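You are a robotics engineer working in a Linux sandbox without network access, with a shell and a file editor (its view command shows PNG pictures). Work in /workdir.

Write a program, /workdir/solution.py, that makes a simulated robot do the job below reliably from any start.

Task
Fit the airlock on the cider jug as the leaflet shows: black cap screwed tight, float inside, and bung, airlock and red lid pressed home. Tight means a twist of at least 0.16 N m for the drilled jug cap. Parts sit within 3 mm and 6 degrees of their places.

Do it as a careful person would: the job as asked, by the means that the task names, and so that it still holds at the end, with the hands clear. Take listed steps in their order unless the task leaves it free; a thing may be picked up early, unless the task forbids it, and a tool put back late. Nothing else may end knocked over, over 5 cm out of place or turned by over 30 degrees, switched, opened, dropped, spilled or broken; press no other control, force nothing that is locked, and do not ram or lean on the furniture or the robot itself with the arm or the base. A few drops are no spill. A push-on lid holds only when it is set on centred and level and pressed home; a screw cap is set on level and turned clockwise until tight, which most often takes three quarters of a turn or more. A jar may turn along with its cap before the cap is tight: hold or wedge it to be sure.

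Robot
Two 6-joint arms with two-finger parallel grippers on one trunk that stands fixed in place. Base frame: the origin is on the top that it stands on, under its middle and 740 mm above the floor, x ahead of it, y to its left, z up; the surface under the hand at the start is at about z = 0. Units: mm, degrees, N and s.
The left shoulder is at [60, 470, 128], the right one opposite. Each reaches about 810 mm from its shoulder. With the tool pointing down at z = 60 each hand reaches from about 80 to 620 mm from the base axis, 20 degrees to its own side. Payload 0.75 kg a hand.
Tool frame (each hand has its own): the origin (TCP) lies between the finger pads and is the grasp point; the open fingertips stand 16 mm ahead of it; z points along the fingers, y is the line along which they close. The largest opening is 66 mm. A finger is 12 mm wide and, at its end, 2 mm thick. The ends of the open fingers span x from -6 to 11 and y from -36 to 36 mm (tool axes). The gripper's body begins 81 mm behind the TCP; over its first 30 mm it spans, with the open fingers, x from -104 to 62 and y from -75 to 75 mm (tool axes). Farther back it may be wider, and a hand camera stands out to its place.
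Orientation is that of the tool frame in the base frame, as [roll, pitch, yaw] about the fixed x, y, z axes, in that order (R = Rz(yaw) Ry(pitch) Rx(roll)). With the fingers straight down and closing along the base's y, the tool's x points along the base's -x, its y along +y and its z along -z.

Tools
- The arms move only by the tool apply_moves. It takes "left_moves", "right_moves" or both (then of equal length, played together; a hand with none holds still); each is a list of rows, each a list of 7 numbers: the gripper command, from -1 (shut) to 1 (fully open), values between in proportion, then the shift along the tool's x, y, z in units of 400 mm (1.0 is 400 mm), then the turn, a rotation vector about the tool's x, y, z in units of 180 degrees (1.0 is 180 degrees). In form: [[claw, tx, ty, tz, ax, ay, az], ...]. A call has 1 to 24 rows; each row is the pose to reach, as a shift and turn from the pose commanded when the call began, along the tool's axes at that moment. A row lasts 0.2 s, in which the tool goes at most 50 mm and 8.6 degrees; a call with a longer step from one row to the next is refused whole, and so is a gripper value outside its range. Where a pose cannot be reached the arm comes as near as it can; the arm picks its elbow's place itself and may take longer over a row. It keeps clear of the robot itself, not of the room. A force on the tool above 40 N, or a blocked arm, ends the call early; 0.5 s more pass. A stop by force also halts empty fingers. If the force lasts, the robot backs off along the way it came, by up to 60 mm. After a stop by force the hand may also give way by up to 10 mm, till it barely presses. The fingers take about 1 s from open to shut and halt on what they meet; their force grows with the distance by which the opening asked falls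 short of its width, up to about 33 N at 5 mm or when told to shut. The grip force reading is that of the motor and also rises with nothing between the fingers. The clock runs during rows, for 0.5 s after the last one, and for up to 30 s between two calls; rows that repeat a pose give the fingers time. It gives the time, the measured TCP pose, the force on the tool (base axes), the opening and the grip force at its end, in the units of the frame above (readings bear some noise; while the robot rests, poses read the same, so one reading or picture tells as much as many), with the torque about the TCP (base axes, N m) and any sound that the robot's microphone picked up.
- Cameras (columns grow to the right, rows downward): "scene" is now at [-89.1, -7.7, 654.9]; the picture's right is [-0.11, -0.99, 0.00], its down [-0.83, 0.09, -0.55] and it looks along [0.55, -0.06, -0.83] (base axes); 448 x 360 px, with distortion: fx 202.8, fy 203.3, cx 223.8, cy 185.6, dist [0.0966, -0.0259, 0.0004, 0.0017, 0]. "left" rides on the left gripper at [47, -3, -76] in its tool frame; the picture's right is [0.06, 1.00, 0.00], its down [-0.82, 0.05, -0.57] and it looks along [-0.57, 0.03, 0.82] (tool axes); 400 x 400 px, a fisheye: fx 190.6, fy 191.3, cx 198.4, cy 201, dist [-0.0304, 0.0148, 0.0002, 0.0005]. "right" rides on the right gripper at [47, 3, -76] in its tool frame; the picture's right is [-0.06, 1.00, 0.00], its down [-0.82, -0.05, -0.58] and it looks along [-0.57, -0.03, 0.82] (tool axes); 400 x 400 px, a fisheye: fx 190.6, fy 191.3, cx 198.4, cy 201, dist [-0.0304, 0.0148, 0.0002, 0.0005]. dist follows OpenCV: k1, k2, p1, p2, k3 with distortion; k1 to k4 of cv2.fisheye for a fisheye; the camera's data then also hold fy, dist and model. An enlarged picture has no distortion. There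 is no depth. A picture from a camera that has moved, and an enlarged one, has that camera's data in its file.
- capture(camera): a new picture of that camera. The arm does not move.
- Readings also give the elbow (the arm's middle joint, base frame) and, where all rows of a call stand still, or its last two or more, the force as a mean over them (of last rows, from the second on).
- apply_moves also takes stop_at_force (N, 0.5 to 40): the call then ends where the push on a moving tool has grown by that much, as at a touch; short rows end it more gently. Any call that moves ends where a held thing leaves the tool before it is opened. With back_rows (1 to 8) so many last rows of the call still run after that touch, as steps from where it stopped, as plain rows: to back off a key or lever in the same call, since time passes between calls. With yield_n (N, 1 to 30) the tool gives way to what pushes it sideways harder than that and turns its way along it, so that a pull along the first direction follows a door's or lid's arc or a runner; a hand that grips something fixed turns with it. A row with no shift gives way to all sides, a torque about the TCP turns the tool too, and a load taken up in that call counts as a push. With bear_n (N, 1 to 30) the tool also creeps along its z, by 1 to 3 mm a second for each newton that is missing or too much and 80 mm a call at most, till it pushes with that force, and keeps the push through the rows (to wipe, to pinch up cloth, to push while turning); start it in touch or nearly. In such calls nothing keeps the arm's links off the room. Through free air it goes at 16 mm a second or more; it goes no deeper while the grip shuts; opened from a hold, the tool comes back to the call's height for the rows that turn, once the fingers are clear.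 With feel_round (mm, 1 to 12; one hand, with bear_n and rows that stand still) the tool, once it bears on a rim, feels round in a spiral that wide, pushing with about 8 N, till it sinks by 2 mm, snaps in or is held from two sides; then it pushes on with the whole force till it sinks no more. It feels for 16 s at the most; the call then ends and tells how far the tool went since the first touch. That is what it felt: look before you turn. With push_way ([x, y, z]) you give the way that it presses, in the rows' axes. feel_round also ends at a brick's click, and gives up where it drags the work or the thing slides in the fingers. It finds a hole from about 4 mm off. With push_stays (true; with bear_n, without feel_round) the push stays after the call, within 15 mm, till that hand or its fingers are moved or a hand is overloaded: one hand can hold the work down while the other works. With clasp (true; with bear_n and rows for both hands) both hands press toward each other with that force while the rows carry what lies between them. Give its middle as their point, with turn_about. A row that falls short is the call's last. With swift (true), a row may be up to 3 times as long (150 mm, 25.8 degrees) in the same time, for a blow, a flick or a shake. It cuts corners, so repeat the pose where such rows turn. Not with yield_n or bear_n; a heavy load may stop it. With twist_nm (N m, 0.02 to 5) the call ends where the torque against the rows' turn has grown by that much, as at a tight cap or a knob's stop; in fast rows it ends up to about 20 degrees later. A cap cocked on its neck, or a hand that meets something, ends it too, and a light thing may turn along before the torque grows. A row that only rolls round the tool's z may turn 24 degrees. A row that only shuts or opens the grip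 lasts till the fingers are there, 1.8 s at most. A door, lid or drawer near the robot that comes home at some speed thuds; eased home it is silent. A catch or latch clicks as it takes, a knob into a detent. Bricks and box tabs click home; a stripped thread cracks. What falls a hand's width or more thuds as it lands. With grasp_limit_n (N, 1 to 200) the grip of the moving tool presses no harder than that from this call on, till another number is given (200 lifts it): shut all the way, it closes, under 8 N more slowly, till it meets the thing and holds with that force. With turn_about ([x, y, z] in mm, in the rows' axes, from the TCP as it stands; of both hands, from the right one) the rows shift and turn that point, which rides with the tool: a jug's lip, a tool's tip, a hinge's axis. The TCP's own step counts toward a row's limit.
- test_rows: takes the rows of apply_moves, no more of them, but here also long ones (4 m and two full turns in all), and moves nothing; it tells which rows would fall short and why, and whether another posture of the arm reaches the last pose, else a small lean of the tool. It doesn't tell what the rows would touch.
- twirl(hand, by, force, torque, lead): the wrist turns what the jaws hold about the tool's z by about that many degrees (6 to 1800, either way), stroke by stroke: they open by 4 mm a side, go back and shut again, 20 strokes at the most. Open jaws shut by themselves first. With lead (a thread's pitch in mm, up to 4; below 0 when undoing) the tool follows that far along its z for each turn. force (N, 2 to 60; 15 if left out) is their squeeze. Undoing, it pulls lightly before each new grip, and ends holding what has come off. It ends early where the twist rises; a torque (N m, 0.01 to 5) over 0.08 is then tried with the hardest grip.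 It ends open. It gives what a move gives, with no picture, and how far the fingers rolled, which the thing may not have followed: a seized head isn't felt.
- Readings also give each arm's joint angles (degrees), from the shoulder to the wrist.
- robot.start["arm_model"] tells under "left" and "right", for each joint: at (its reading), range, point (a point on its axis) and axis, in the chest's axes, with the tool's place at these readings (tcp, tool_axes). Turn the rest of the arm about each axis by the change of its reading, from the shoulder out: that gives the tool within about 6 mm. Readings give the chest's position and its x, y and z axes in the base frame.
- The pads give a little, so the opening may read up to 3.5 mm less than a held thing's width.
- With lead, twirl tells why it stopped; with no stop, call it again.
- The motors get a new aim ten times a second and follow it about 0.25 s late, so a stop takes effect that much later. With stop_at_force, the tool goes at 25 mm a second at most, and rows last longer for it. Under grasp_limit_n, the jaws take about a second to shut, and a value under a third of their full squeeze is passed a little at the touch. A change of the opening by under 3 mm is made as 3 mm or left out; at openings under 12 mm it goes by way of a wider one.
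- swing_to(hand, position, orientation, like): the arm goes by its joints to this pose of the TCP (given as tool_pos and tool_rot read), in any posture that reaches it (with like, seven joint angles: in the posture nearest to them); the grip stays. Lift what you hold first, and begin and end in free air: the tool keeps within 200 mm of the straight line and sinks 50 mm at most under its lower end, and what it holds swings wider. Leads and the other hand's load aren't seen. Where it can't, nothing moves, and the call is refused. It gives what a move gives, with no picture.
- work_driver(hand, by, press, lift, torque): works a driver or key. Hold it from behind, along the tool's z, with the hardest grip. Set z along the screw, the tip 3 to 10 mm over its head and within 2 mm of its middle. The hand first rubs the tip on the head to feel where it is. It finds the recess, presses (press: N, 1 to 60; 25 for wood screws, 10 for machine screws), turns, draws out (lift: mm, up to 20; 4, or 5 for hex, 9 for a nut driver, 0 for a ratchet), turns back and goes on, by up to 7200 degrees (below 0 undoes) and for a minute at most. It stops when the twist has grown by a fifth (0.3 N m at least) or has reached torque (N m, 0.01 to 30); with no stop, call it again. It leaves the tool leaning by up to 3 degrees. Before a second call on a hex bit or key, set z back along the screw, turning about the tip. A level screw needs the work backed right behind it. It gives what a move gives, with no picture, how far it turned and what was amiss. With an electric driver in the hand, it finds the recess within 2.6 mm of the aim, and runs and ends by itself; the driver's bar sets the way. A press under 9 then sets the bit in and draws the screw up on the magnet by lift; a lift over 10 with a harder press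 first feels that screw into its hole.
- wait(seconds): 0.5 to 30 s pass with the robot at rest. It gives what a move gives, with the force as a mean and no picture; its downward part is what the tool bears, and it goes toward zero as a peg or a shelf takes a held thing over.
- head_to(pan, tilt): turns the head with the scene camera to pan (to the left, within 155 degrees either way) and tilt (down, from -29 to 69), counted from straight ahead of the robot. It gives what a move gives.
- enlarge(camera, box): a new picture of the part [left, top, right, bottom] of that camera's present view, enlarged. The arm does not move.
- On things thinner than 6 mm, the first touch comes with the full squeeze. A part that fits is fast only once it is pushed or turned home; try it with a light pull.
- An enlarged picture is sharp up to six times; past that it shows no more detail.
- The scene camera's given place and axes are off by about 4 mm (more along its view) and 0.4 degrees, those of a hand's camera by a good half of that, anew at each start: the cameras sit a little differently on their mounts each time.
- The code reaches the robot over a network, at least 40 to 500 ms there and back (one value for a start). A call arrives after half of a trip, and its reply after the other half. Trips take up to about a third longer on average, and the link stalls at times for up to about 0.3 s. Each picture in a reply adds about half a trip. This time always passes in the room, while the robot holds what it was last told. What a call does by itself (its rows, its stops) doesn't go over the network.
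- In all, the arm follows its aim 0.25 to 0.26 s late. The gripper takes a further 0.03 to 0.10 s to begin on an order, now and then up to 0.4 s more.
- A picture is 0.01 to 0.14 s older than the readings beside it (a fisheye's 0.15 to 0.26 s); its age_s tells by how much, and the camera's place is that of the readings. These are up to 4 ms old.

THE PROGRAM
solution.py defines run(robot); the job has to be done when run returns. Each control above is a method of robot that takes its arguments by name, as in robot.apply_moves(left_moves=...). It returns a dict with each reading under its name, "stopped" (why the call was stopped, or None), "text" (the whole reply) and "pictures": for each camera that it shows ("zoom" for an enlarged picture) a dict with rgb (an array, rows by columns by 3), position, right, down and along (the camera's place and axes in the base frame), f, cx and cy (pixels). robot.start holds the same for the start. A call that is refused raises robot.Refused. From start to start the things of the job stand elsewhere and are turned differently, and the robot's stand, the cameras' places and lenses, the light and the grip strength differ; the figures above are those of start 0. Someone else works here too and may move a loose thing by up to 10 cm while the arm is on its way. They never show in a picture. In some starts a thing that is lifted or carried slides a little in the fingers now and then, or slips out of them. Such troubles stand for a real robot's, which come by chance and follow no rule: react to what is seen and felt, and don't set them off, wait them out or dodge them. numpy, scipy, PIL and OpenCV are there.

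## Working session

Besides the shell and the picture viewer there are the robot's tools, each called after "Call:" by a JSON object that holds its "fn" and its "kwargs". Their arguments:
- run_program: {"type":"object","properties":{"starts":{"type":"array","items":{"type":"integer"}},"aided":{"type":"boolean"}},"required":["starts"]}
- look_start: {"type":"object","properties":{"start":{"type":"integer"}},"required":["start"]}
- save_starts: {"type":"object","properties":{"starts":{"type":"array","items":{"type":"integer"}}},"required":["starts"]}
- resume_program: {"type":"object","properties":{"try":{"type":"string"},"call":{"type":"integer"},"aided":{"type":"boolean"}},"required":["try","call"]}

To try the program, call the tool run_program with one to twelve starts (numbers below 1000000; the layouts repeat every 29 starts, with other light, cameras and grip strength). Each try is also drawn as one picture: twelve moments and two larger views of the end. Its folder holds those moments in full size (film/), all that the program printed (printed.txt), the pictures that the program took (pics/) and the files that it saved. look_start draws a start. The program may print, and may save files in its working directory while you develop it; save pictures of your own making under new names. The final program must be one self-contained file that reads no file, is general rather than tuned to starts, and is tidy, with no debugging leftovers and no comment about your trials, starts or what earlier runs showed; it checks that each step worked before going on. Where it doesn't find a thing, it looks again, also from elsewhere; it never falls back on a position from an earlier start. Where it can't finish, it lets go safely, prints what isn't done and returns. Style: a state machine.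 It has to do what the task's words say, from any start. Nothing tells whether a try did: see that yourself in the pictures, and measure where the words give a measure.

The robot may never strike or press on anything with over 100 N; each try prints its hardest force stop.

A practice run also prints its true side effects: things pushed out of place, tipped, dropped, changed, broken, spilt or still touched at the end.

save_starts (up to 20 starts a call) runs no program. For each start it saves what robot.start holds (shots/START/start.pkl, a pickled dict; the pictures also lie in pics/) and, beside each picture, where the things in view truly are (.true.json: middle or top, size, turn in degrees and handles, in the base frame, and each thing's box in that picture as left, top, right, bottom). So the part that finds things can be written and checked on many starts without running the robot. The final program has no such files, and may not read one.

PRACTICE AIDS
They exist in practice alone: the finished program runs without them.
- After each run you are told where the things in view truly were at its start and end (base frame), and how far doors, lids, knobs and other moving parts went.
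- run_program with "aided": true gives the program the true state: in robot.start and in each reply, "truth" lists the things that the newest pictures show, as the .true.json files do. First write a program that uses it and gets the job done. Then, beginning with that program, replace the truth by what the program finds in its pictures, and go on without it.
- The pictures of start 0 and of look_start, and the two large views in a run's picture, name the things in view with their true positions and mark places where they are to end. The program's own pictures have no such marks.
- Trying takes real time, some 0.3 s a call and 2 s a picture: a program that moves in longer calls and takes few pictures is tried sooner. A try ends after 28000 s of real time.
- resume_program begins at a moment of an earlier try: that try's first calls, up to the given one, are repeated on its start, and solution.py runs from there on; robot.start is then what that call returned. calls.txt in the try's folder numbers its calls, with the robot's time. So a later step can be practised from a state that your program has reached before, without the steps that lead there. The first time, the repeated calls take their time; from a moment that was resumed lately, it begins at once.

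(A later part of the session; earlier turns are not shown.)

View /workdir/pics/m.png

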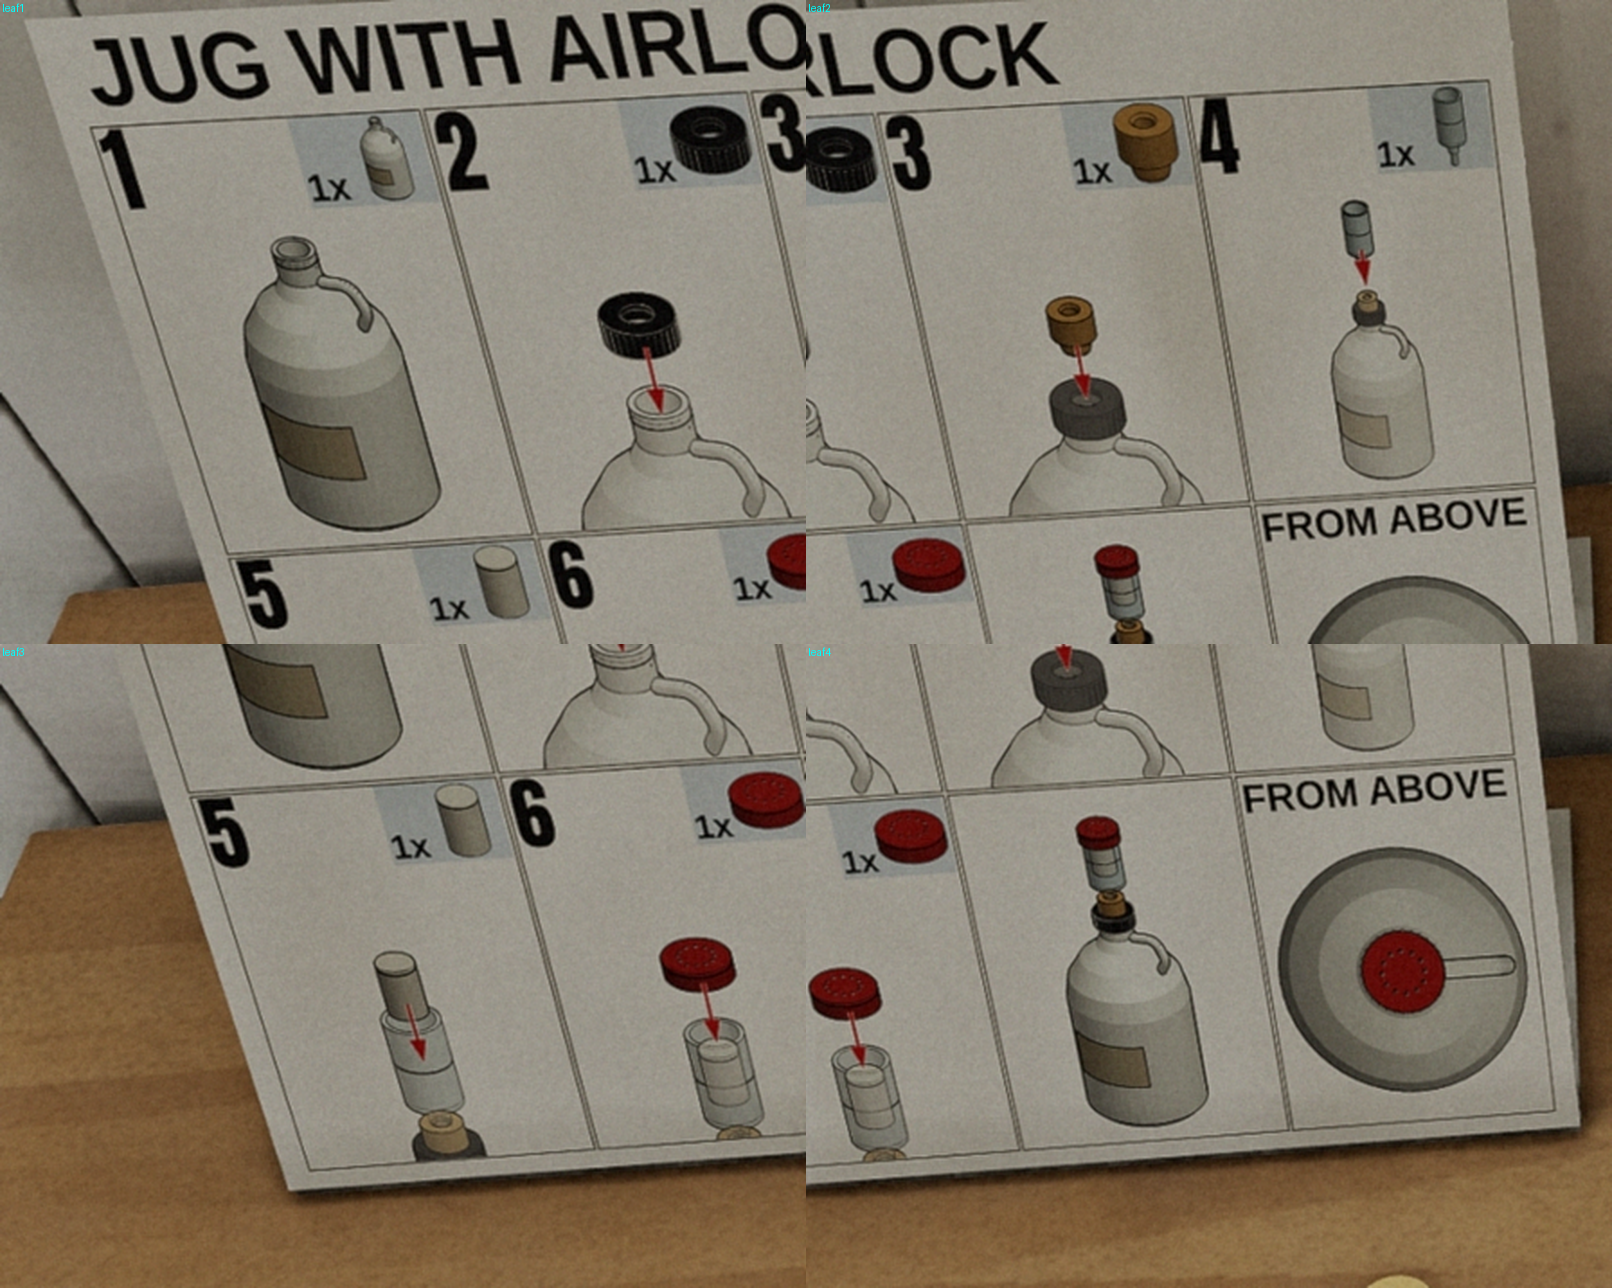

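View /workdir/pics/m2.png

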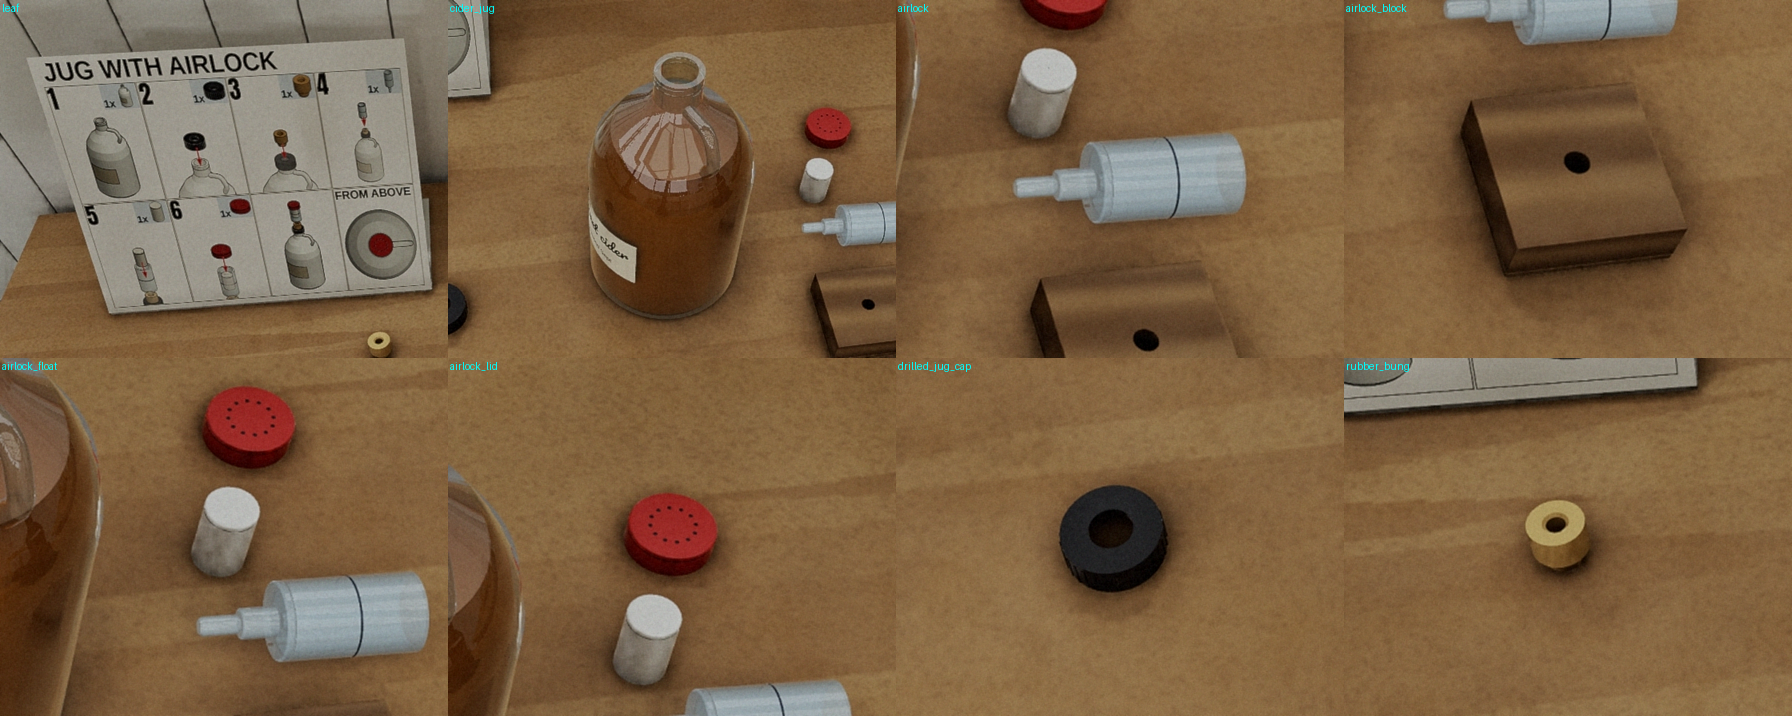

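View /workdir/runs/005_start5/film.png

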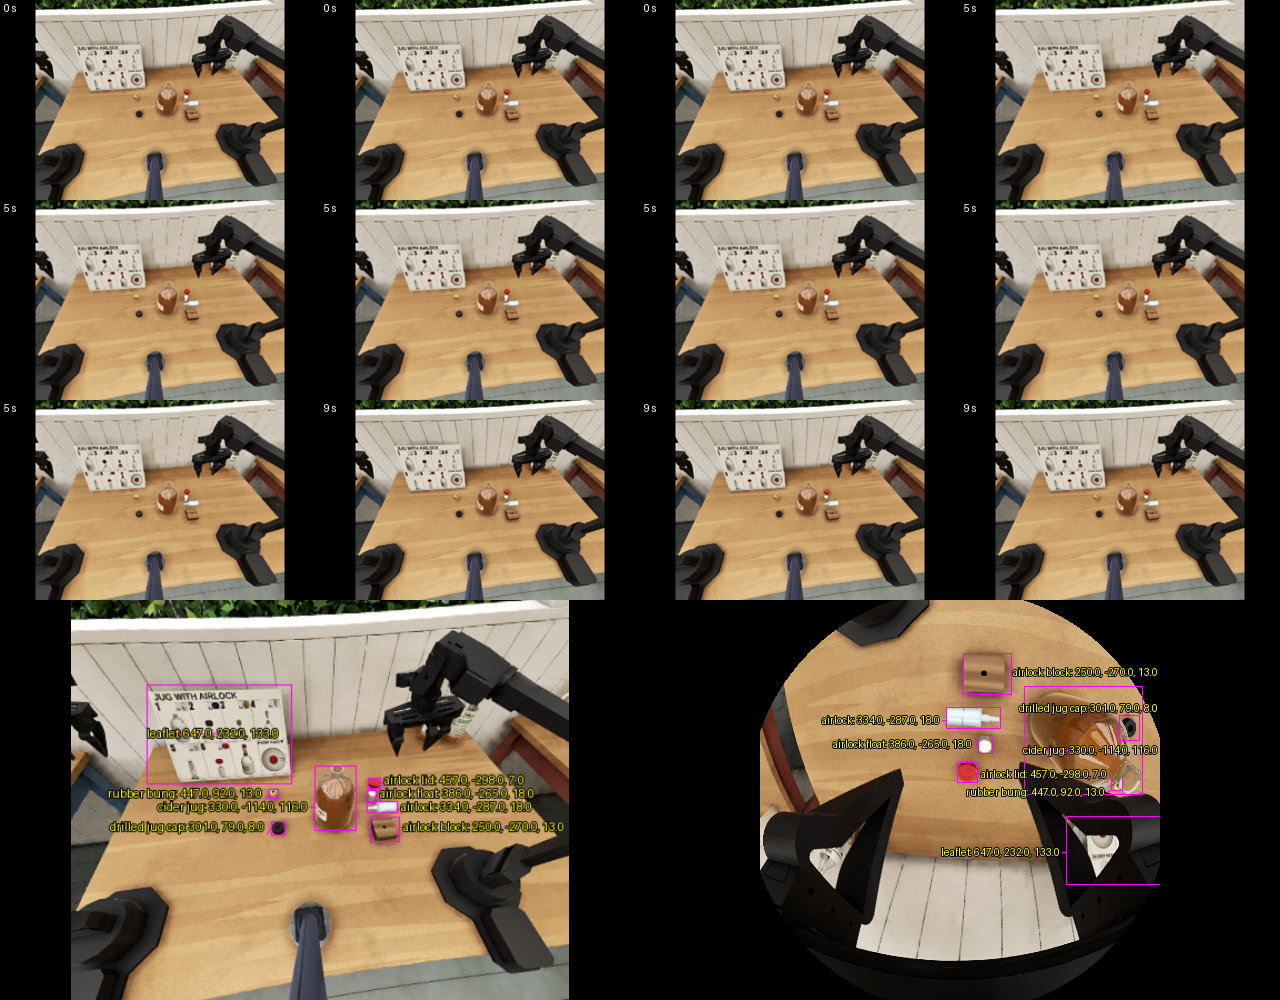

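```bash
cd /workdir; cat > an1.py <<'E'
import json,pickle,numpy as np
from scipy.optimize import least_squares
from scipy.spatial.transform import Rotation as Ro
np.set_printoptions(precision=1,suppress=True,linewidth=200)
def proj(p,X,R,c):
    d=(X-c)@R
    if p['model']=='fisheye':
        r=np.hypot(d[:,0],d[:,1]);th=np.arctan2(r,d[:,2]);k=p['dist']
        s=th*(1+k[0]*th**2+k[1]*th**4+k[2]*th**6+k[3]*th**8)/r
        return np.c_[p['cx']+p['f']*d[:,0]*s,p['cy']+p['fy']*d[:,1]*s]
    x=d[:,0]/d[:,2];y=d[:,1]/d[:,2];r2=x*x+y*y;k=p['dist'];s=1+k[0]*r2+k[1]*r2*r2
    return np.c_[p['cx']+p['f']*(x*s+2*k[2]*x*y+k[3]*(r2+2*x*x)),p['cy']+p['fy']*(y*s+k[2]*(r2+2*y*y)+2*k[3]*x*y)]
for s in range(29):
    d=pickle.load(open(f'shots/{s}/start.pkl','rb'))
    for c in ['left','right']:
        p=d['pictures'][c]
        th=[t for t in json.load(open(f'shots/{s}/pics/000_{c}.true.json'))['things'] if t['name'] not in('leaflet','cider jug','scrumpy bottle') and min(t['box'])>0 and max(t['box'])<399]
        if len(th)<4: continue
        X=np.array([t['centre'] for t in th]);U=np.array([[(t['box'][0]+t['box'][2])/2,(t['box'][1]+t['box'][3])/2] for t in th])
        R=np.c_[p['right'],p['down'],p['along']]
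        tcp=np.array(d[c+'_tool_pos'])
        def f(x):
            E=Ro.from_rotvec(np.radians(x[3:])).as_matrix()
            return np.r_[(proj(p,X,E@R,tcp+x[:3]+E@(p['position']-tcp))-U).ravel(),x[:3]/20]
        r=least_squares(f,np.zeros(6))
        print(s,c,len(th),r.x,'rms0',np.std(f(np.zeros(6))).round(1),np.std(r.fun).round(2),d[c+'_joint angles'])
E
python3 an1.py
```

```text
0 left 6 [  2.    4.5 -11.6  -3.1  -0.7   1.2] rms0 5.4 0.67 [49.2, 3.0, 0.0, 66.6, 0.0, 111.5, 49.0]
0 right 6 [-4.4  8.2 -0.6  0.9  0.8  1.4] rms0 4.4 0.62 [62.1, 39.3, 0.0, 15.8, 0.1, 125.7, 61.6]
1 left 4 [  4.  -15.8  11.4   2.6  -0.6  -0.4] rms0 1.9 1.33 [49.0, -1.1, 0.0, 78.5, 0.0, 103.8, 48.9]
1 right 6 [-2.7  1.4 -2.2  3.2 -0.9  0.6] rms0 4.0 0.49 [0.2, -19.0, 0.0, 91.1, -0.1, 109.0, 0.2]Traceback (most recent call last):
  File "/workdir/an1.py", line 17, in <module>
    th=[t for t in json.load(open(f'shots/{s}/pics/000_{c}.true.json'))['things'] if t['name'] not in('leaflet','cider jug','scrumpy bottle') and min(t['box'])>0 and max(t['box'])<399]
                                                                                                                                                      ~^^^^^^^
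KeyError: 'box'
```

```bash
cd /workdir; sed -i "s/and min(t\['box'\])/and 'box' in t and min(t['box'])/" an1.py; python3 an1.py
```

```text
0 left 6 [  2.    4.5 -11.6  -3.1  -0.7   1.2] rms0 5.4 0.67 [49.2, 3.0, 0.0, 66.6, 0.0, 111.5, 49.0]
0 right 6 [-4.4  8.2 -0.6  0.9  0.8  1.4] rms0 4.4 0.62 [62.1, 39.3, 0.0, 15.8, 0.1, 125.7, 61.6]
1 left 4 [  4.  -15.8  11.4   2.6  -0.6  -0.4] rms0 1.9 1.33 [49.0, -1.1, 0.0, 78.5, 0.0, 103.8, 48.9]
1 right 6 [-2.7  1.4 -2.2  3.2 -0.9  0.6] rms0 4.0 0.49 [0.2, -19.0, 0.0, 91.1, -0.1, 109.0, 0.2]
2 left 5 [-6.6 -3.9  4.2 -0.8  1.8  0.6] rms0 2.5 0.21 [59.7, 9.9, 0.0, 64.5, 0.0, 106.8, 59.4]
2 right 4 [ -1.6 -14.8  -6.6  -2.7  -0.3   5.9] rms0 7.0 0.36 [-0.3, -19.0, 0.0, 91.0, 0.0, 109.0, 0.2]
3 left 5 [ 15.2  10.2 -11.4  -6.    2.7  -0.3] rms0 6.9 0.46 [36.1, -11.9, 0.0, 90.1, -0.1, 102.9, 36.0]
4 left 5 [-3.6  4.7  0.7  1.7 -1.3  1.1] rms0 2.9 0.54 [61.8, 36.5, 0.0, 21.4, 0.1, 123.4, 61.5]
4 right 5 [-6.7  9.9 -4.5 -0.2 -2.1  5.7] rms0 6.7 0.89 [59.8, 9.7, 0.0, 64.7, 0.1, 106.8, 59.4]
5 right 6 [ 4.6 -5.5  0.8 -4.6 -2.1  3.1] rms0 8.7 0.66 [36.9, -7.6, 0.0, 85.6, 0.1, 103.0, 36.7]
6 left 6 [ 30.3  28.7 -12.1  -3.4   4.3   0.1] rms0 3.6 2.18 [49.2, 0.6, 0.0, 76.5, 0.1, 104.1, 48.9]
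7 left 5 [-5.8 -0.1 -4.3 -5.7  1.6 -2.1] rms0 5.8 0.88 [35.5, -13.7, 0.0, 83.5, 0.1, 111.2, 35.5]
8 left 5 [ 35.7 -16.8 -14.    4.9   3.    1.2] rms0 5.5 1.37 [61.0, 25.4, 0.0, 41.1, 0.1, 114.8, 60.6]
8 right 6 [-13.7  -1.6  -4.9   4.2  -2.   -2.4] rms0 6.5 0.91 [59.9, 10.7, 0.0, 63.2, 0.0, 107.1, 59.6]
9 left 5 [ 7.8  9.5 -3.9  0.8  3.8 -0.4] rms0 5.4 0.28 [59.9, 14.0, 0.0, 58.8, 0.1, 108.5, 59.6]
9 right 4 [-4.6  7.1  3.5 -3.1 -6.8 -3.2] rms0 8.3 0.95 [60.6, 19.9, 0.0, 49.8, 0.2, 111.4, 60.1]
10 right 5 [-0.  -5.5  3.1  0.7  3.3  2.8] rms0 4.2 0.23 [61.7, 32.6, 0.0, 28.6, 0.0, 120.1, 61.2]
11 left 5 [-2.9 17.1  2.7  1.6 -3.4  1.4] rms0 4.4 0.9 [59.8, 11.6, 0.0, 62.1, 0.0, 107.5, 59.4]
11 right 6 [ 2.4  5.   5.3 -0.8  3.1  0.9] rms0 3.6 1.11 [59.9, 11.3, 0.0, 62.6, 0.1, 107.4, 59.5]
12 left 6 [-11.3  17.2  -4.6  -3.    1.8   2.9] rms0 3.8 0.69 [49.8, 6.6, 0.0, 68.8, 0.1, 105.7, 49.6]
14 left 6 [  5.1  32.9 -12.   -1.5  -2.7   0.9] rms0 5.8 3.71 [59.7, 9.4, 0.0, 65.2, 0.1, 106.6, 59.3]
14 right 6 [-24.2  -6.8  -4.5  -2.   -5.4   1.8] rms0 5.0 0.91 [61.1, 25.9, 0.0, 40.3, 0.1, 115.1, 60.7]
16 left 5 [-20.9   3.7   0.6  -1.2  -1.1  -2.4] rms0 4.0 0.5 [23.1, -20.7, 0.0, 82.7, 0.1, 119.0, 23.2]
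17 left 6 [ 3.7  4.9 -1.7 -1.4  0.8 -1.6] rms0 1.8 0.55 [49.5, 4.5, 0.0, 71.5, 0.0, 105.1, 49.3]
17 right 6 [ 6.4 -6.2 -1.  -2.6 -0.1 -3. ] rms0 6.9 0.75 [61.2, 25.9, 0.0, 40.1, 0.1, 115.1, 60.7]
18 left 4 [ 3.9  3.4 -6.1 -3.2  0.7 -1.1] rms0 3.6 0.23 [-0.3, -19.1, 0.0, 91.1, 0.0, 109.0, -0.3]
18 right 6 [-1.7 -3.2 -1.3  1.5 -0.   4.1] rms0 5.0 0.51 [29.0, -15.6, 0.0, 82.3, 0.0, 114.2, 29.1]
19 left 6 [ 2.8  6.9 -0.3 -1.7  2.2  1.9] rms0 3.0 0.95 [60.5, 19.8, 0.0, 50.1, 0.0, 111.4, 60.1]
19 right 5 [-1.2  6.  -3.9  0.5 -2.3 -1.1] rms0 3.0 0.77 [49.9, 6.4, 0.0, 69.2, 0.0, 105.6, 49.6]
20 right 4 [-16.4 -43.9 -22.6   8.7  -5.   -2.5] rms0 6.0 2.99 [0.2, -19.1, 0.0, 91.1, -0.1, 109.0, -0.3]
21 left 6 [-0.3  5.2 -4.  -2.6  1.7 -0.9] rms0 2.2 0.57 [49.4, 4.2, 0.0, 67.9, 0.0, 109.0, 49.2]
21 right 6 [-16.7   7.9   1.6   3.6  -3.7   2.9] rms0 6.6 0.4 [61.6, 31.3, 0.0, 31.0, 0.1, 119.0, 61.2]
23 right 6 [-6.8 -3.5 -0.9  1.9 -2.4 -0.2] rms0 1.7 0.72 [36.0, -12.7, 0.0, 90.8, 0.0, 103.0, 35.9]
24 left 6 [ 4.2 -6.1 -2.4 -3.3  0.5 -1.1] rms0 5.8 0.61 [60.3, 17.3, 0.0, 53.9, 0.0, 110.1, 59.8]
24 right 5 [-3.7  6.2 -5.1  0.1 -2.5  0.2] rms0 2.3 1.32 [50.2, 9.1, 0.0, 65.6, 0.1, 106.6, 49.9]
26 left 6 [-4.1  5.9 -2.9 -2.9 -1.1  0.6] rms0 3.7 0.83 [61.8, 34.6, 0.0, 24.9, 0.0, 121.8, 61.3]
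26 right 6 [ 0.2  1.9 -2.1  0.8  0.7 -3.3] rms0 3.1 0.62 [31.9, -3.5, 0.0, 81.2, 0.0, 103.5, 31.7]
27 left 5 [ 4.2  3.5  3.7 -1.3  2.6 -2.8] rms0 4.0 0.28 [60.5, 20.2, 0.0, 49.4, 0.0, 111.6, 60.1]
27 right 5 [-2.5 12.4 -5.3  0.5 -1.7 -1.9] rms0 4.0 1.22 [60.1, 13.3, 0.0, 59.9, 0.0, 108.0, 59.8]
28 right 4 [16.1 15.8 -1.7 -2.6  0.7  4.8] rms0 4.4 0.71 [49.0, -3.5, 0.0, 81.2, 0.0, 103.4, 48.6]
```

```bash
cd /workdir; cat > kin.py <<'E'
import numpy as np
from scipy.spatial.transform import Rotation as Ro
def rv(v): return Ro.from_rotvec(np.radians(v)).as_matrix()
def vr(R): return np.degrees(Ro.from_matrix(R).as_rotvec())
def rpy(a): return Ro.from_euler('xyz',a,degrees=True).as_matrix()
def grip_rot(az,pitch):
    return rv([0,0,az])@rv([0,-pitch,0])@np.diag([-1.,1,-1])
class Arm:
    def __init__(s,robot,side):
        s.r=robot;s.side=side;s.last=robot.start;s.claw=1
        s.cp,s.cR=s.pose()
    def pose(s): return np.array(s.last[s.side+'_tool_pos']),rpy(s.last[s.side+'_tool_rot'])
    def rows(s,poses):
        return [[s.claw,*(s.cR.T@(p-s.cp)/400),*(vr(s.cR.T@R)/180)] for p,R in poses]
    def play(s,poses,**k):
        while poses:
            a,poses=poses[:24],poses[24:]
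            s.last=s.r.apply_moves(**{s.side+'_moves':[[float(x) for x in r] for r in s.rows(a)]},**k)
            s.cp,s.cR=a[-1]
            if s.last['stopped']: print('STOP',s.last['text']);break
        return s.last
    def go(s,p,R=None,step=30,hold=1,**k):
        R=s.cR if R is None else R;p=np.array(p,float)
        w=vr(s.cR.T@R);n=int(max(1,np.ceil(np.linalg.norm(p-s.cp)/step),np.ceil(np.linalg.norm(w)/7)))
        return s.play([(s.cp+(p-s.cp)*i/n,s.cR@rv(w*i/n)) for i in range(1,n+1)]+[(p,R)]*hold,**k)
    def err(s):
        p,R=s.pose();return np.r_[p-s.cp,vr(R@s.cR.T)]
E
cat > solution.py <<'E'
import sys; sys.path.insert(0,'/workdir')
import numpy as np, pickle, time
from kin import *
np.set_printoptions(precision=2,suppress=True,linewidth=200)
def run(robot):
    A=Arm(robot,'right');log=[]
    def rep(tag):
        r=A.last
        print(tag,'t',r['clock'],'err',A.err(),'F',r['right_wrist_force'],r['right_wrist_torque'],r['right_joint angles'],list(r['pictures']),round(time.time()-t0,1))
    t0=time.time()
    r=A.go([280,-330,300]);print(r['text']);print({k:v for k,v in r.items() if k not in('text','pictures')});rep('a')
    A.go([250,-420,200],grip_rot(20,30));rep('b')
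    for d in ([1,0,0],[0,1,0],[0,0,1]):
        p0=A.cp.copy();q0=A.pose()[0]
        for a in [2,4,6,10,8,6,4,2,0,-4]:
            A.go(p0+np.array(d)*a);print(d,a,A.pose()[0]-q0,A.last['right_wrist_force'],A.last['right_wrist_torque'])
        rep('c')
    r=robot.wait(seconds=2);A.last=r;rep('wait')
    for k in range(4):
        p0=A.cp+np.random.randn(3)*20;R0=A.cR
        A.go(p0);rep('plain')
        ps=[]
        for i in range(12):
            a=(1-i/12)*(-1)**i
            ps.append((p0+a*np.array([8,8,8]),R0@rv(a*np.array([2,2,2]))))
        A.play(ps+[(p0,R0)]);rep('dither')
    r=robot.capture(camera='right');print(r.keys(),r['text'],time.time()-t0)
    r=robot.enlarge(camera='right',box=[100,100,300,300]);print(r.keys(),r['text'],time.time()-t0,{k:v for k,v in r['pictures']['zoom'].items() if k!='rgb'},r['pictures']['zoom']['rgb'].shape)
    r=robot.enlarge(camera='right',box=[20,20,120,120]);print(r.keys(),r['text'],time.time()-t0,{k:v for k,v in r['pictures']['zoom'].items() if k!='rgb'},r['pictures']['zoom']['rgb'].shape)
    r=robot.head_to(pan=-30,tilt=50);print(r['text'],list(r['pictures']),time.time()-t0)
    r=robot.test_rows(right_moves=[[1,0,0,.1,0,0,0],[1,-1.5,0,0,0,0,0]]);print(r)
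E
```

```text
(no output)
```

Call:
{"fn": "run_program", "kwargs": {"starts": [5]}}

```text
start 5: the program ran to its end; ended at 71 s after 46 calls; force stops 0; side effects: none; picture: runs/006_start5/film.png
truly, at the start (base frame, mm): cider jug middle [330.0, -114.0, 116.0], turned -161.0 degrees; airlock float middle [386.0, -265.0, 18.0], turned 150.0 degrees; drilled jug cap middle [301.0, 79.0, 8.0], turned -154.0 degrees; rubber bung middle [447.0, 92.0, 13.0], turned -125.0 degrees; airlock middle [334.0, -287.0, 18.0], turned 87.0 degrees; airlock lid middle [457.0, -298.0, 7.0], turned -6.0 degrees; airlock block middle [250.0, -270.0, 13.0], turned -90.0 degrees; leaflet middle [647.0, 232.0, 133.0], turned -91.0 degrees
truly, at the end (base frame, mm): cider jug middle [330.0, -114.0, 116.0], turned -161.0 degrees; airlock float middle [386.0, -265.0, 18.0], turned 150.0 degrees; drilled jug cap middle [301.0, 79.0, 8.0], turned -154.0 degrees; rubber bung middle [447.0, 92.0, 13.0], turned -125.0 degrees; airlock middle [334.0, -287.0, 18.0], turned 87.0 degrees; airlock lid middle [457.0, -298.0, 7.0], turned -6.0 degrees; airlock block middle [250.0, -270.0, 13.0], turned -90.0 degrees; leaflet middle [647.0, 232.0, 133.0], turned -91.0 degrees
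1.27  0.03 -0.1 ] F [1.6, 2.9, -4.3] [-0.06, 0.03, -0.15] [-53.2, -46.2, 0.0, 145.3, 30.5, 74.7, -79.4] [] 41.2
dither t 62.0 err [-0.65  2.52 -1.49  1.02 -0.27  0.  ] F [0.3, 2.4, 0.0] [0.0, -0.01, -0.18] [-53.9, -46.1, 0.0, 144.8, 30.6, 75.2, -80.2] [] 44.0
plain t 63.3 err [-0.11  0.59  1.22  0.6  -0.63  0.1 ] F [-1.9, -2.5, 2.7] [0.04, -0.03, 0.15] [-48.4, -46.0, 0.0, 145.8, 30.4, 70.9, -76.3] [] 45.0
dither t 66.9 err [-0.51  1.89 -1.18  0.85 -0.33  0.2 ] F [2.4, 0.9, 0.1] [-0.07, 0.04, -0.13] [-48.1, -45.9, 0.0, 146.2, 30.3, 70.7, -76.1] [] 47.5
dict_keys(['stopped', 'text', 'taken', 'pictures']) taken 48.760029792785645
dict_keys(['stopped', 'text', '1.59 times; it has an f, cx and cy of its own', 'pictures']) 1.59 times; it has an f, cx and cy of its own 49.54430294036865 {'position': array([ 160.8, -548.9,  194.8]), 'right': array([-0.3 ,  0.95,  0.04]), 'down': array([0.41, 0.09, 0.91]), 'along': array([ 0.86,  0.29, -0.41]), 'f': 302.4, 'cx': 195.8, 'cy': 202.2, 'age_s': 0.203} (400, 400, 3)
dict_keys(['stopped', 'text', '1.25 times; it has an f, cx and cy of its own', 'pictures']) 1.25 times; it has an f, cx and cy of its own 50.283398151397705 {'position': array([ 160.8, -548.8,  194.7]), 'right': array([-0.3 ,  0.95,  0.04]), 'down': array([0.41, 0.09, 0.91]), 'along': array([ 0.87,  0.29, -0.41]), 'f': 239.2, 'cx': 512.8, 'cy': 512.8, 'age_s': 0.174} (400, 400, 3)
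clock: 70.5
left_tool_pos: [396.6, 470.3, 289.1]
left_tool_rot: [-180.0, -1.2, 179.7]
left_wrist_force: [0.1, -0.7, -0.5]
left_wrist_torque: [0.03, -0.03, -0.02]
left_opening: 66.1
left_finger_force: 0.0
left_joint angles: [0.0, -2.5, 0.0, 81.2, 0.0, 102.5, -0.4]
left_elbow: [107.1, 469.9, 429.9]
right_tool_pos: [235.7, -523.2, 154.0]
right_tool_rot: [179.2, 30.6, -160.2]
right_wrist_force: [1.3, 0.7, -0.9]
right_wrist_torque: [-0.09, -0.01, -0.05]
right_opening: 66.1
right_finger_force: 0.1
right_joint angles: [-48.1, -45.9, 0.0, 146.2, 30.3, 70.7, -76.1]
right_elbow: [-56.0, -341.0, 380.2]
chest position: [0.0, 0.1, 128.1]
chest axes: [[1.0, 0.0, 0.0], [0.0, 1.0, 0.0], [0.0, 0.0, 1.0]]
head pan, tilt: [-30.0, 50.1] [] 51.46506881713867
{'stopped': None, 'text': 'right hand would fall short: row 2 (row 2: the arm is stretched; short by 164.0 mm and 0.0 degrees; no clear posture reaches the last pose from here)', 'right hand would fall short': 'row 2 (row 2: the arm is stretched; short by 164.0 mm and 0.0 degrees; no clear posture reaches the last pose from here)', 'pictures': {}}
```

```bash
cd /workdir; cut -c1-260 runs/006_start5/printed.txt | head -75; ls runs/006_start5/pics; cat runs/006_start5/pics/*right.json
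```

```text
clock: 1.4
left_tool_pos: [396.3, 470.1, 289.0]
left_tool_rot: [179.9, -1.2, 179.7]
left_wrist_force: [-1.8, 0.3, -1.4]
left_wrist_torque: [0.07, -0.11, 0.02]
left_opening: 66.1
left_finger_force: 0.1
left_joint angles: [0.1, -2.6, 0.0, 81.4, -0.1, 102.4, -0.3]
left_elbow: [105.8, 470.1, 430.1]
right_tool_pos: [280.2, -328.4, 298.8]
right_tool_rot: [-179.4, -0.7, -179.8]
right_wrist_force: [3.7, 5.3, 3.9]
right_wrist_torque: [0.02, -0.13, -0.11]
right_opening: 66.1
right_finger_force: 0.0
right_joint angles: [32.9, -16.5, 0.0, 93.8, -0.1, 103.6, 32.6]
right_elbow: [36.0, -484.9, 433.1]
right joints allow a turn about the tool's z of: [140.0, -200.0]
chest position: [0.0, 0.1, 128.1]
chest axes: [[1.0, 0.0, 0.0], [0.0, 1.0, 0.0], [0.0, 0.0, 1.0]]
head pan, tilt: [-7.2, 54.4]
{'stopped': None, 'clock': 1.4, 'left_tool_pos': [396.3, 470.1, 289.0], 'left_tool_rot': [179.9, -1.2, 179.7], 'left_wrist_force': [-1.8, 0.3, -1.4], 'left_wrist_torque': [0.07, -0.11, 0.02], 'left_opening': 66.1, 'left_finger_force': 0.1, 'left_joint angles':
a t 1.4 err [ 0.2  1.6 -1.2 -0.1 -0.1  0.1] F [3.7, 5.3, 3.9] [0.02, -0.13, -0.11] [32.9, -16.5, 0.0, 93.8, -0.1, 103.6, 32.6] [] 1.0
b t 3.7 err [-1.7   1.9  -0.1   0.43 -0.16  0.2 ] F [2.1, 3.3, 3.8] [-0.06, 0.17, -0.06] [10.0, -53.0, 0.0, 139.9, 6.0, 63.5, -11.4] [] 2.6
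[1, 0, 0] 2 [ 0.8 -0.1 -0.6] [-0.6, 3.3, 2.3] [-0.06, 0.12, -0.12]
[1, 0, 0] 4 [ 2.6 -0.5 -2.2] [-3.3, 2.1, -1.4] [-0.06, 0.12, -0.11]
[1, 0, 0] 6 [ 5.  -0.7 -3.2] [-2.3, 3.1, -1.9] [-0.01, 0.07, -0.08]
[1, 0, 0] 10 [ 7.8 -1.3 -4.5] [-3.9, 1.6, -3.6] [-0.04, 0.17, -0.08]
[1, 0, 0] 8 [ 7.9 -1.4 -4. ] [0.3, 2.0, -2.9] [0.02, -0.09, -0.07]
[1, 0, 0] 6 [ 6.3 -1.5 -3.1] [1.6, -0.8, -3.2] [0.01, -0.11, 0.04]
[1, 0, 0] 4 [ 5.4 -1.8 -1.4] [2.2, -1.4, 0.1] [-0.01, -0.13, 0.05]
[1, 0, 0] 2 [ 3.6 -2.   0. ] [2.5, -2.8, 1.2] [0.02, -0.12, 0.08]
[1, 0, 0] 0 [ 2.1 -2.   0.7] [2.7, -0.9, 1.7] [-0.01, 0.04, 0.03]
[1, 0, 0] -4 [-1.4 -2.3  1. ] [4.0, -2.2, 2.1] [0.02, -0.13, 0.05]
c t 17.1 err [ 0.9  -0.4   0.9   0.33 -0.41  0.1 ] F [4.0, -2.2, 2.1] [0.02, -0.13, 0.05] [9.0, -53.7, 0.0, 140.0, 6.4, 63.9, -12.4] [] 12.4
[0, 1, 0] 2 [-1.1  1.9 -0.6] [1.3, -2.9, 3.6] [-0.02, 0.15, 0.12]
[0, 1, 0] 4 [-1.4  3.4 -0.7] [-0.3, -3.0, 1.8] [-0.02, 0.12, 0.09]
[0, 1, 0] 6 [-0.7  5.9 -1.4] [-1.5, -4.5, 1.7] [0.02, 0.14, 0.13]
[0, 1, 0] 10 [-1.4  9.4 -2. ] [0.4, -3.7, 1.2] [-0.02, 0.13, 0.1]
[0, 1, 0] 8 [-1.5  9.9 -1.6] [1.6, 4.4, 1.2] [0.01, -0.12, -0.09]
[0, 1, 0] 6 [-1.3  8.2 -1.9] [1.3, 3.5, 1.0] [-0.01, -0.1, -0.11]
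[0, 1, 0] 4 [-1.5  6.  -1.4] [2.5, 4.3, 1.9] [0.0, -0.09, -0.09]
[0, 1, 0] 2 [-1.4  4.2 -1.4] [2.1, 3.8, 0.8] [0.04, -0.12, -0.12]
[0, 1, 0] 0 [-0.9  2.  -1.6] [2.1, 4.1, 2.0] [0.02, -0.13, -0.09]
[0, 1, 0] -4 [-0.1 -2.7 -1.5] [1.3, 3.3, 0.5] [0.02, -0.1, -0.11]
c t 30.5 err [ 0.8   0.9  -0.6   0.35 -0.19  0.15] F [1.3, 3.3, 0.5] [0.02, -0.1, -0.11] [6.9, -53.6, 0.0, 140.2, 7.6, 64.1, -14.8] [] 21.7
[0, 0, 1] 2 [-0.8  0.  -0.1] [1.8, 1.3, -0.5] [0.08, -0.1, -0.01]
[0, 0, 1] 4 [-2.2 -0.9 -0.6] [1.5, 0.3, -4.8] [0.04, -0.1, -0.01]
[0, 0, 1] 6 [-2.2 -1.2  1.7] [0.6, -2.8, -5.0] [0.03, -0.12, 0.13]
[0, 0, 1] 10 [-2.3 -1.4  6.5] [-0.9, -3.1, -4.0] [0.03, -0.08, 0.11]
[0, 0, 1] 8 [-2.1 -1.   6.8] [0.3, -1.5, 0.2] [-0.07, 0.08, 0.03]
[0, 0, 1] 6 [-1.2 -0.6  7.1] [1.7, 0.8, 3.5] [-0.05, 0.18, -0.05]
[0, 0, 1] 4 [-0.9 -0.7  5.2] [2.7, 0.0, 3.2] [-0.07, 0.1, 0.0]
[0, 0, 1] 2 [-1.  -1.   3.8] [2.3, -0.2, 3.9] [-0.09, 0.13, 0.0]
[0, 0, 1] 0 [-0.7 -0.8  1.6] [2.2, 0.3, 4.0] [-0.08, 0.15, -0.02]
[0, 0, 1] -4 [-0.5 -0.3 -2.7] [2.2, -1.0, 3.4] [0.0, 0.16, 0.02]
c t 43.8 err [ 0.3   0.6   0.7   0.38 -0.29  0.05] F [2.2, -1.0, 3.4] [0.0, 0.16, 0.02] [7.1, -53.9, 0.0, 140.8, 7.5, 63.6, -14.5] [] 31.2
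wait t 46.8 err [ 0.1   0.6   0.3   0.35 -0.19  0.05] F [1.8, -0.4, 2.3] [0.0, 0.14, 0.01] [7.1, -53.9, 0.0, 140.9, 7.5, 63.6, -14.5] [] 33.0
plain t 48.1 err [ 1.56  1.35  0.29  0.45 -0.47  0.25] F [2.8, 3.3, 3.0] [-0.03, -0.05, -0.11] [-3.2, -58.2, 0.0, 145.3, 13.0, 65.1, -26.0] [] 33.9
dither t 51.9 err [-0.34  1.05 -1.41  0.46 -0.26  0.  ] F [-0.7, 1.2, -0.3] [-0.04, -0.01, -0.07] [-3.4, -58.6, 0.0, 145.7, 13.1, 65.3, -25.9] [] 36.6
plain t 53.4 err [ 2.01  2.9  -0.21  0.6  -0.63  0.1 ] F [1.5, 3.2, 3.4] [-0.1, -0.04, -0.13] [-32.5, -56.9, 0.0, 149.3, 25.8, 69.9, -57.8] [] 37.7
dither t 56.9 err [ 0.51  1.7  -1.31  0.82 -0.24 -0.2 ] F [2.9, 0.9, 1.0] [-0.05, -0.04, -0.15] [-33.5, -56.8, 0.0, 149.4, 26.0, 70.5, -58.4] [] 40.2
plain t 58.5 err [-0.45  4.52 -4.29  1.27  0.03 -0.1 ] F [1.6, 2.9, -4.3] [-0.06, 0.03, -0.15] [-53.2, -46.2, 0.0, 145.3, 30.5, 74.7, -79.4] [] 41.2
dither t 62.0 err [-0.65  2.52 -1.49  1.02 -0.27  0.  ] F [0.3, 2.4, 0.0] [0.0, -0.01, -0.18] [-53.9, -46.1, 0.0, 144.8, 30.6, 75.2, -80.2] [] 44.0
plain t 63.3 err [-0.11  0.59  1.22  0.6  -0.63  0.1 ] F [-1.9, -2.5, 2.7] [0.04, -0.03, 0.15] [-48.4, -46.0, 0.0, 145.8, 30.4, 70.9, -76.3] [] 45.0
dither t 66.9 err [-0.51  1.89 -1.18  0.85 -0.33  0.2 ] F [2.4, 0.9, 0.1] [-0.07, 0.04, -0.13] [-48.1, -45.9, 0.0, 146.2, 30.3, 70.7, -76.1] [] 47.5
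dict_keys(['stopped', 'text', 'taken', 'pictures']) taken 48.760029792785645
dict_keys(['stopped', 'text', '1.59 times; it has an f, cx and cy of its own', 'pictures']) 1.59 times; it has an f, cx and cy of its own 49.54430294036865 {'position': array([ 160.8, -548.9,  194.8]), 'right': array([-0.3 ,  0.95,  0.04]), 'down': array([0.41
dict_keys(['stopped', 'text', '1.25 times; it has an f, cx and cy of its own', 'pictures']) 1.25 times; it has an f, cx and cy of its own 50.283398151397705 {'position': array([ 160.8, -548.8,  194.7]), 'right': array([-0.3 ,  0.95,  0.04]), 'down': array([0.4
clock: 70.5
left_tool_pos: [396.6, 470.3, 289.1]
left_tool_rot: [-180.0, -1.2, 179.7]
left_wrist_force: [0.1, -0.7, -0.5]
left_wrist_torque: [0.03, -0.03, -0.02]
left_opening: 66.1
000_left.json
000_left.png
000_right.json
000_right.png
000_scene.json
000_scene.png
054_right.json
054_right.png
055_zoom.json
055_zoom.png
056_zoom.json
056_zoom.png
{"position": [261.3, -281.6, 372.0], "right": [0.0585, 0.9983, -0.0096], "down": [0.8249, -0.0429, 0.5636], "along": [0.5622, -0.0408, -0.8259], "f": 190.6, "cx": 198.4, "cy": 201.0, "fy": 191.3, "dist": [-0.0304, 0.0148, 0.0002, 0.0005], "model": "fisheye", "age_s": 0.177}{"position": [160.9, -548.9, 194.8], "right": [-0.2953, 0.9545, 0.0421], "down": [0.4057, 0.0854, 0.91], "along": [0.865, 0.2858, -0.4124], "f": 190.6, "cx": 198.4, "cy": 201.0, "fy": 191.3, "dist": [-0.0304, 0.0148, 0.0002, 0.0005], "model": "fisheye", "age_s": 0.188}
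```

```bash
cd /workdir; cat >> kin.py <<'E'

UP=np.array([0,0,1.])
L1,A1,L2,L3=305.9,11.31,300.,199.7
SIGN={'left':-1,'right':1}
LO=np.array([-175,-104,2,-175,-105,-175.]);HI=np.array([175,70,178,175,126,175.])
def Rz(a): return rv([0,0,a])
def Ry(a): return rv([0,a,0])
def shoulder(side): return np.array([60,-470.*SIGN[side],128])
def fk(side,q):
    s=SIGN[side];B=Rz(s*q[0]);F=B@Ry(q[1]+q[2])
    el=shoulder(side)+B@Ry(q[1]+A1)@UP*L1;wr=el+F@UP*L2
    R=F@Rz(s*q[3])@Ry(q[4])@Rz(s*q[5])
    return wr+R[:,2]*L3,R,el,wr
def ik(side,p,R):
    s=SIGN[side];w=p-R[:,2]*L3-shoulder(side);d=np.linalg.norm(w)
    c=(d*d-L1*L1-L2*L2)/(2*L1*L2)
    if abs(c)>=1: return None
    bend=np.arccos(c);az=np.degrees(np.arctan2(w[1],w[0]))
    up=np.degrees(np.arctan2(np.hypot(w[0],w[1]),w[2])-np.arctan2(L2*np.sin(bend),L1+L2*np.cos(bend)))
    q2=up-A1;q4=np.degrees(bend)+A1
    M=(Rz(az)@Ry(q2+q4)).T@R
    q6=np.degrees(np.arccos(np.clip(M[2,2],-1,1)))
    q5=np.degrees(np.arctan2(M[1,2],M[0,2]));q7=np.degrees(np.arctan2(M[2,1],-M[2,0]))
    return np.array([s*az,q2,q4,s*q5,q6,s*q7])
def ok(q,m=3): return q is not None and np.all(q>LO+m) and np.all(q<HI-m)
def joints(r,side): return np.delete(np.array(r[side+'_joint angles']),2)
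def goq(A,q1,**k):
    q0=ik(A.side,A.cp,A.cR)
    n=1
    while True:
        ps=[fk(A.side,q0+(q1-q0)*i/n)[:2] for i in range(n+1)]
        if all(np.linalg.norm(a[0]-b[0])<40 and np.linalg.norm(vr(a[1].T@b[1]))<8 for a,b in zip(ps,ps[1:])): break
        n+=1
    return A.play(ps[1:]+[ps[-1]],**k)
def project(p,X):
    d=(np.atleast_2d(X)-p['position'])@np.c_[p['right'],p['down'],p['along']]
    if p.get('model')=='fisheye':
        r=np.hypot(d[:,0],d[:,1]);th=np.arctan2(r,d[:,2]);k=p['dist']
        s=th*(1+k[0]*th**2+k[1]*th**4+k[2]*th**6+k[3]*th**8)/r
        return np.c_[p['cx']+p['f']*d[:,0]*s,p['cy']+p['fy']*d[:,1]*s]
    x=d[:,0]/d[:,2];y=d[:,1]/d[:,2]
    if 'dist' not in p: return np.c_[p['cx']+p['f']*x,p['cy']+p['f']*y]
    r2=x*x+y*y;k=p['dist'];s=1+k[0]*r2+k[1]*r2*r2
    return np.c_[p['cx']+p['f']*(x*s+2*k[2]*x*y+k[3]*(r2+2*x*x)),p['cy']+p['fy']*(y*s+k[2]*(r2+2*y*y)+2*k[3]*x*y)]
E
python3 -c "
from kin import *
import pickle
for s in (0,1,4,18):
  d=pickle.load(open(f'shots/{s}/start.pkl','rb'))
  for side in SIGN:
    q=joints(d,side);p,R,el,wr=fk(side,q);print((p-d[side+'_tool_pos']).round(1),vr(R.T@rpy(d[side+'_tool_rot'])).round(1),(ik(side,p,R)-q).round(2))
"
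cat > solution.py <<'E'
import sys; sys.path.insert(0,'/workdir')
import numpy as np, pickle, time
from kin import *
np.set_printoptions(precision=2,suppress=True,linewidth=200)
def run(robot):
    A=Arm(robot,'right');log=[]
    T={t['name']:np.array(t['centre']) for t in robot.start['truth']}
    sc=robot.start['pictures']['scene']
    def keep(tag,r):
        p=list(r['pictures'].values())[0];log.append(dict(tag=tag,pic=p,read={k:v for k,v in A.last.items() if k!='pictures'},truth=r.get('truth')));return p
    for n,X in T.items():
        if n in('leaflet','scrumpy bottle'): continue
        if n=='cider jug': X=X+[0,0,100]
        u,v=project(sc,X)[0]
        keep('scene '+n,robot.enlarge(camera='scene',box=[int(u-30),int(v-24),int(u+30),int(v+24)]))
    rng=np.random.default_rng(0);k=0
    while k<30:
        p=rng.uniform([120,-420,130],[400,-100,330]);R=grip_rot(rng.uniform(-30,120),rng.uniform(-15,45))@Rz(rng.uniform(-30,30))
        q=ik('right',p,R)
        if not ok(q) or q[4]<25: continue
        c=p+R@[47,3,-76];al=R@[-.57,-.03,.82]
        vis=sum((T[n]-c)@al/np.linalg.norm(T[n]-c)>.7 for n in T if n not in('leaflet','scrumpy bottle','cider jug'))
        if vis<4: continue
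        goq(A,q);k+=1
        keep('rand',robot.capture(camera='right'))
    for n in ['airlock lid','airlock float','drilled jug cap','rubber bung','airlock']:
        X=T[n];d=X-shoulder('right');az=np.degrees(np.arctan2(d[1],d[0]))
        R=grip_rot(az,40)
        goq(A,ik('right',X+[0,0,130],R))
        A.go(X+[0,0,50],R)
        p=keep('pre '+n,robot.capture(camera='right'))
        u,v=project(p,X)[0]
        keep('prez '+n,robot.enlarge(camera='right',box=[int(u-60),int(v-60),int(u+60),int(v+60)]))
        A.go(X+[0,0,130],R)
    pickle.dump(log,open('log.pkl','wb'))
E
```

```text
[ 0.  -0.1  0.1] [-0.1 -0.  -0.1] [ 0. -0.  0.  0. -0.  0.]
[-0.2  1.  -0.7] [ 0.  -0.1  0.2] [ 0. -0.  0. -0. -0. -0.]
[ 0.4 -0.2  0. ] [0. 0. 0.] [ 0.  0.  0.  0. -0. -0.]
[ 0.3  0.1 -0. ] [ 0.  -0.1 -0. ] [-0. -0.  0. -0.  0. -0.]
[ 0.3  0.  -0.2] [ 0.  -0.1  0.1] [ 0.  0. -0. -0.  0.  0.]
[ 0.   0.5 -0.2] [-0.1  0.   0.1] [ 0. -0.  0.  0. -0. -0.]
[0.1 0.2 0.2] [-0.  0. -0.] [-0. -0.  0. -0.  0. -0.]
[0.5 0.4 0.2] [0.1 0.  0.1] [-0. -0.  0.  0.  0. -0.]
```

Call:
{"fn": "run_program", "kwargs": {"starts": [1], "aided": true}}

```text
start 1: the program ran to its end; ended at 114 s after 92 calls; force stops 0; side effects: none; picture: runs/007_start1/film.png
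truly, at the start (base frame, mm): cider jug middle [323.0, 226.0, 116.0], turned -66.0 degrees; airlock float middle [349.0, -230.0, 18.0], turned 119.0 degrees; drilled jug cap middle [332.0, -29.0, 8.0], turned -14.0 degrees; rubber bung middle [129.0, -106.0, 13.0], turned -95.0 degrees; airlock middle [243.0, -36.0, 18.0], turned -72.0 degrees; airlock lid middle [293.0, -358.0, 7.0], turned -168.0 degrees; leaflet middle [554.0, 332.0, 133.0], turned -83.0 degrees; airlock block middle [200.0, -220.0, 13.0], turned -90.0 degrees; scrumpy bottle middle [640.0, -550.0, 125.0], turned -76.0 degrees; scrumpy bottle middle [620.0, -650.0, 125.0], turned -101.0 degrees
truly, at the end (base frame, mm): cider jug middle [323.0, 226.0, 116.0], turned -66.0 degrees; airlock float middle [349.0, -230.0, 18.0], turned 119.0 degrees; drilled jug cap middle [332.0, -29.0, 8.0], turned -14.0 degrees; rubber bung middle [129.0, -106.0, 13.0], turned -95.0 degrees; airlock middle [243.0, -36.0, 18.0], turned -72.0 degrees; airlock lid middle [293.0, -358.0, 7.0], turned -168.0 degrees; airlock block middle [200.0, -220.0, 13.0], turned -90.0 degrees; leaflet middle [554.0, 332.0, 133.0], turned -83.0 degrees
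```

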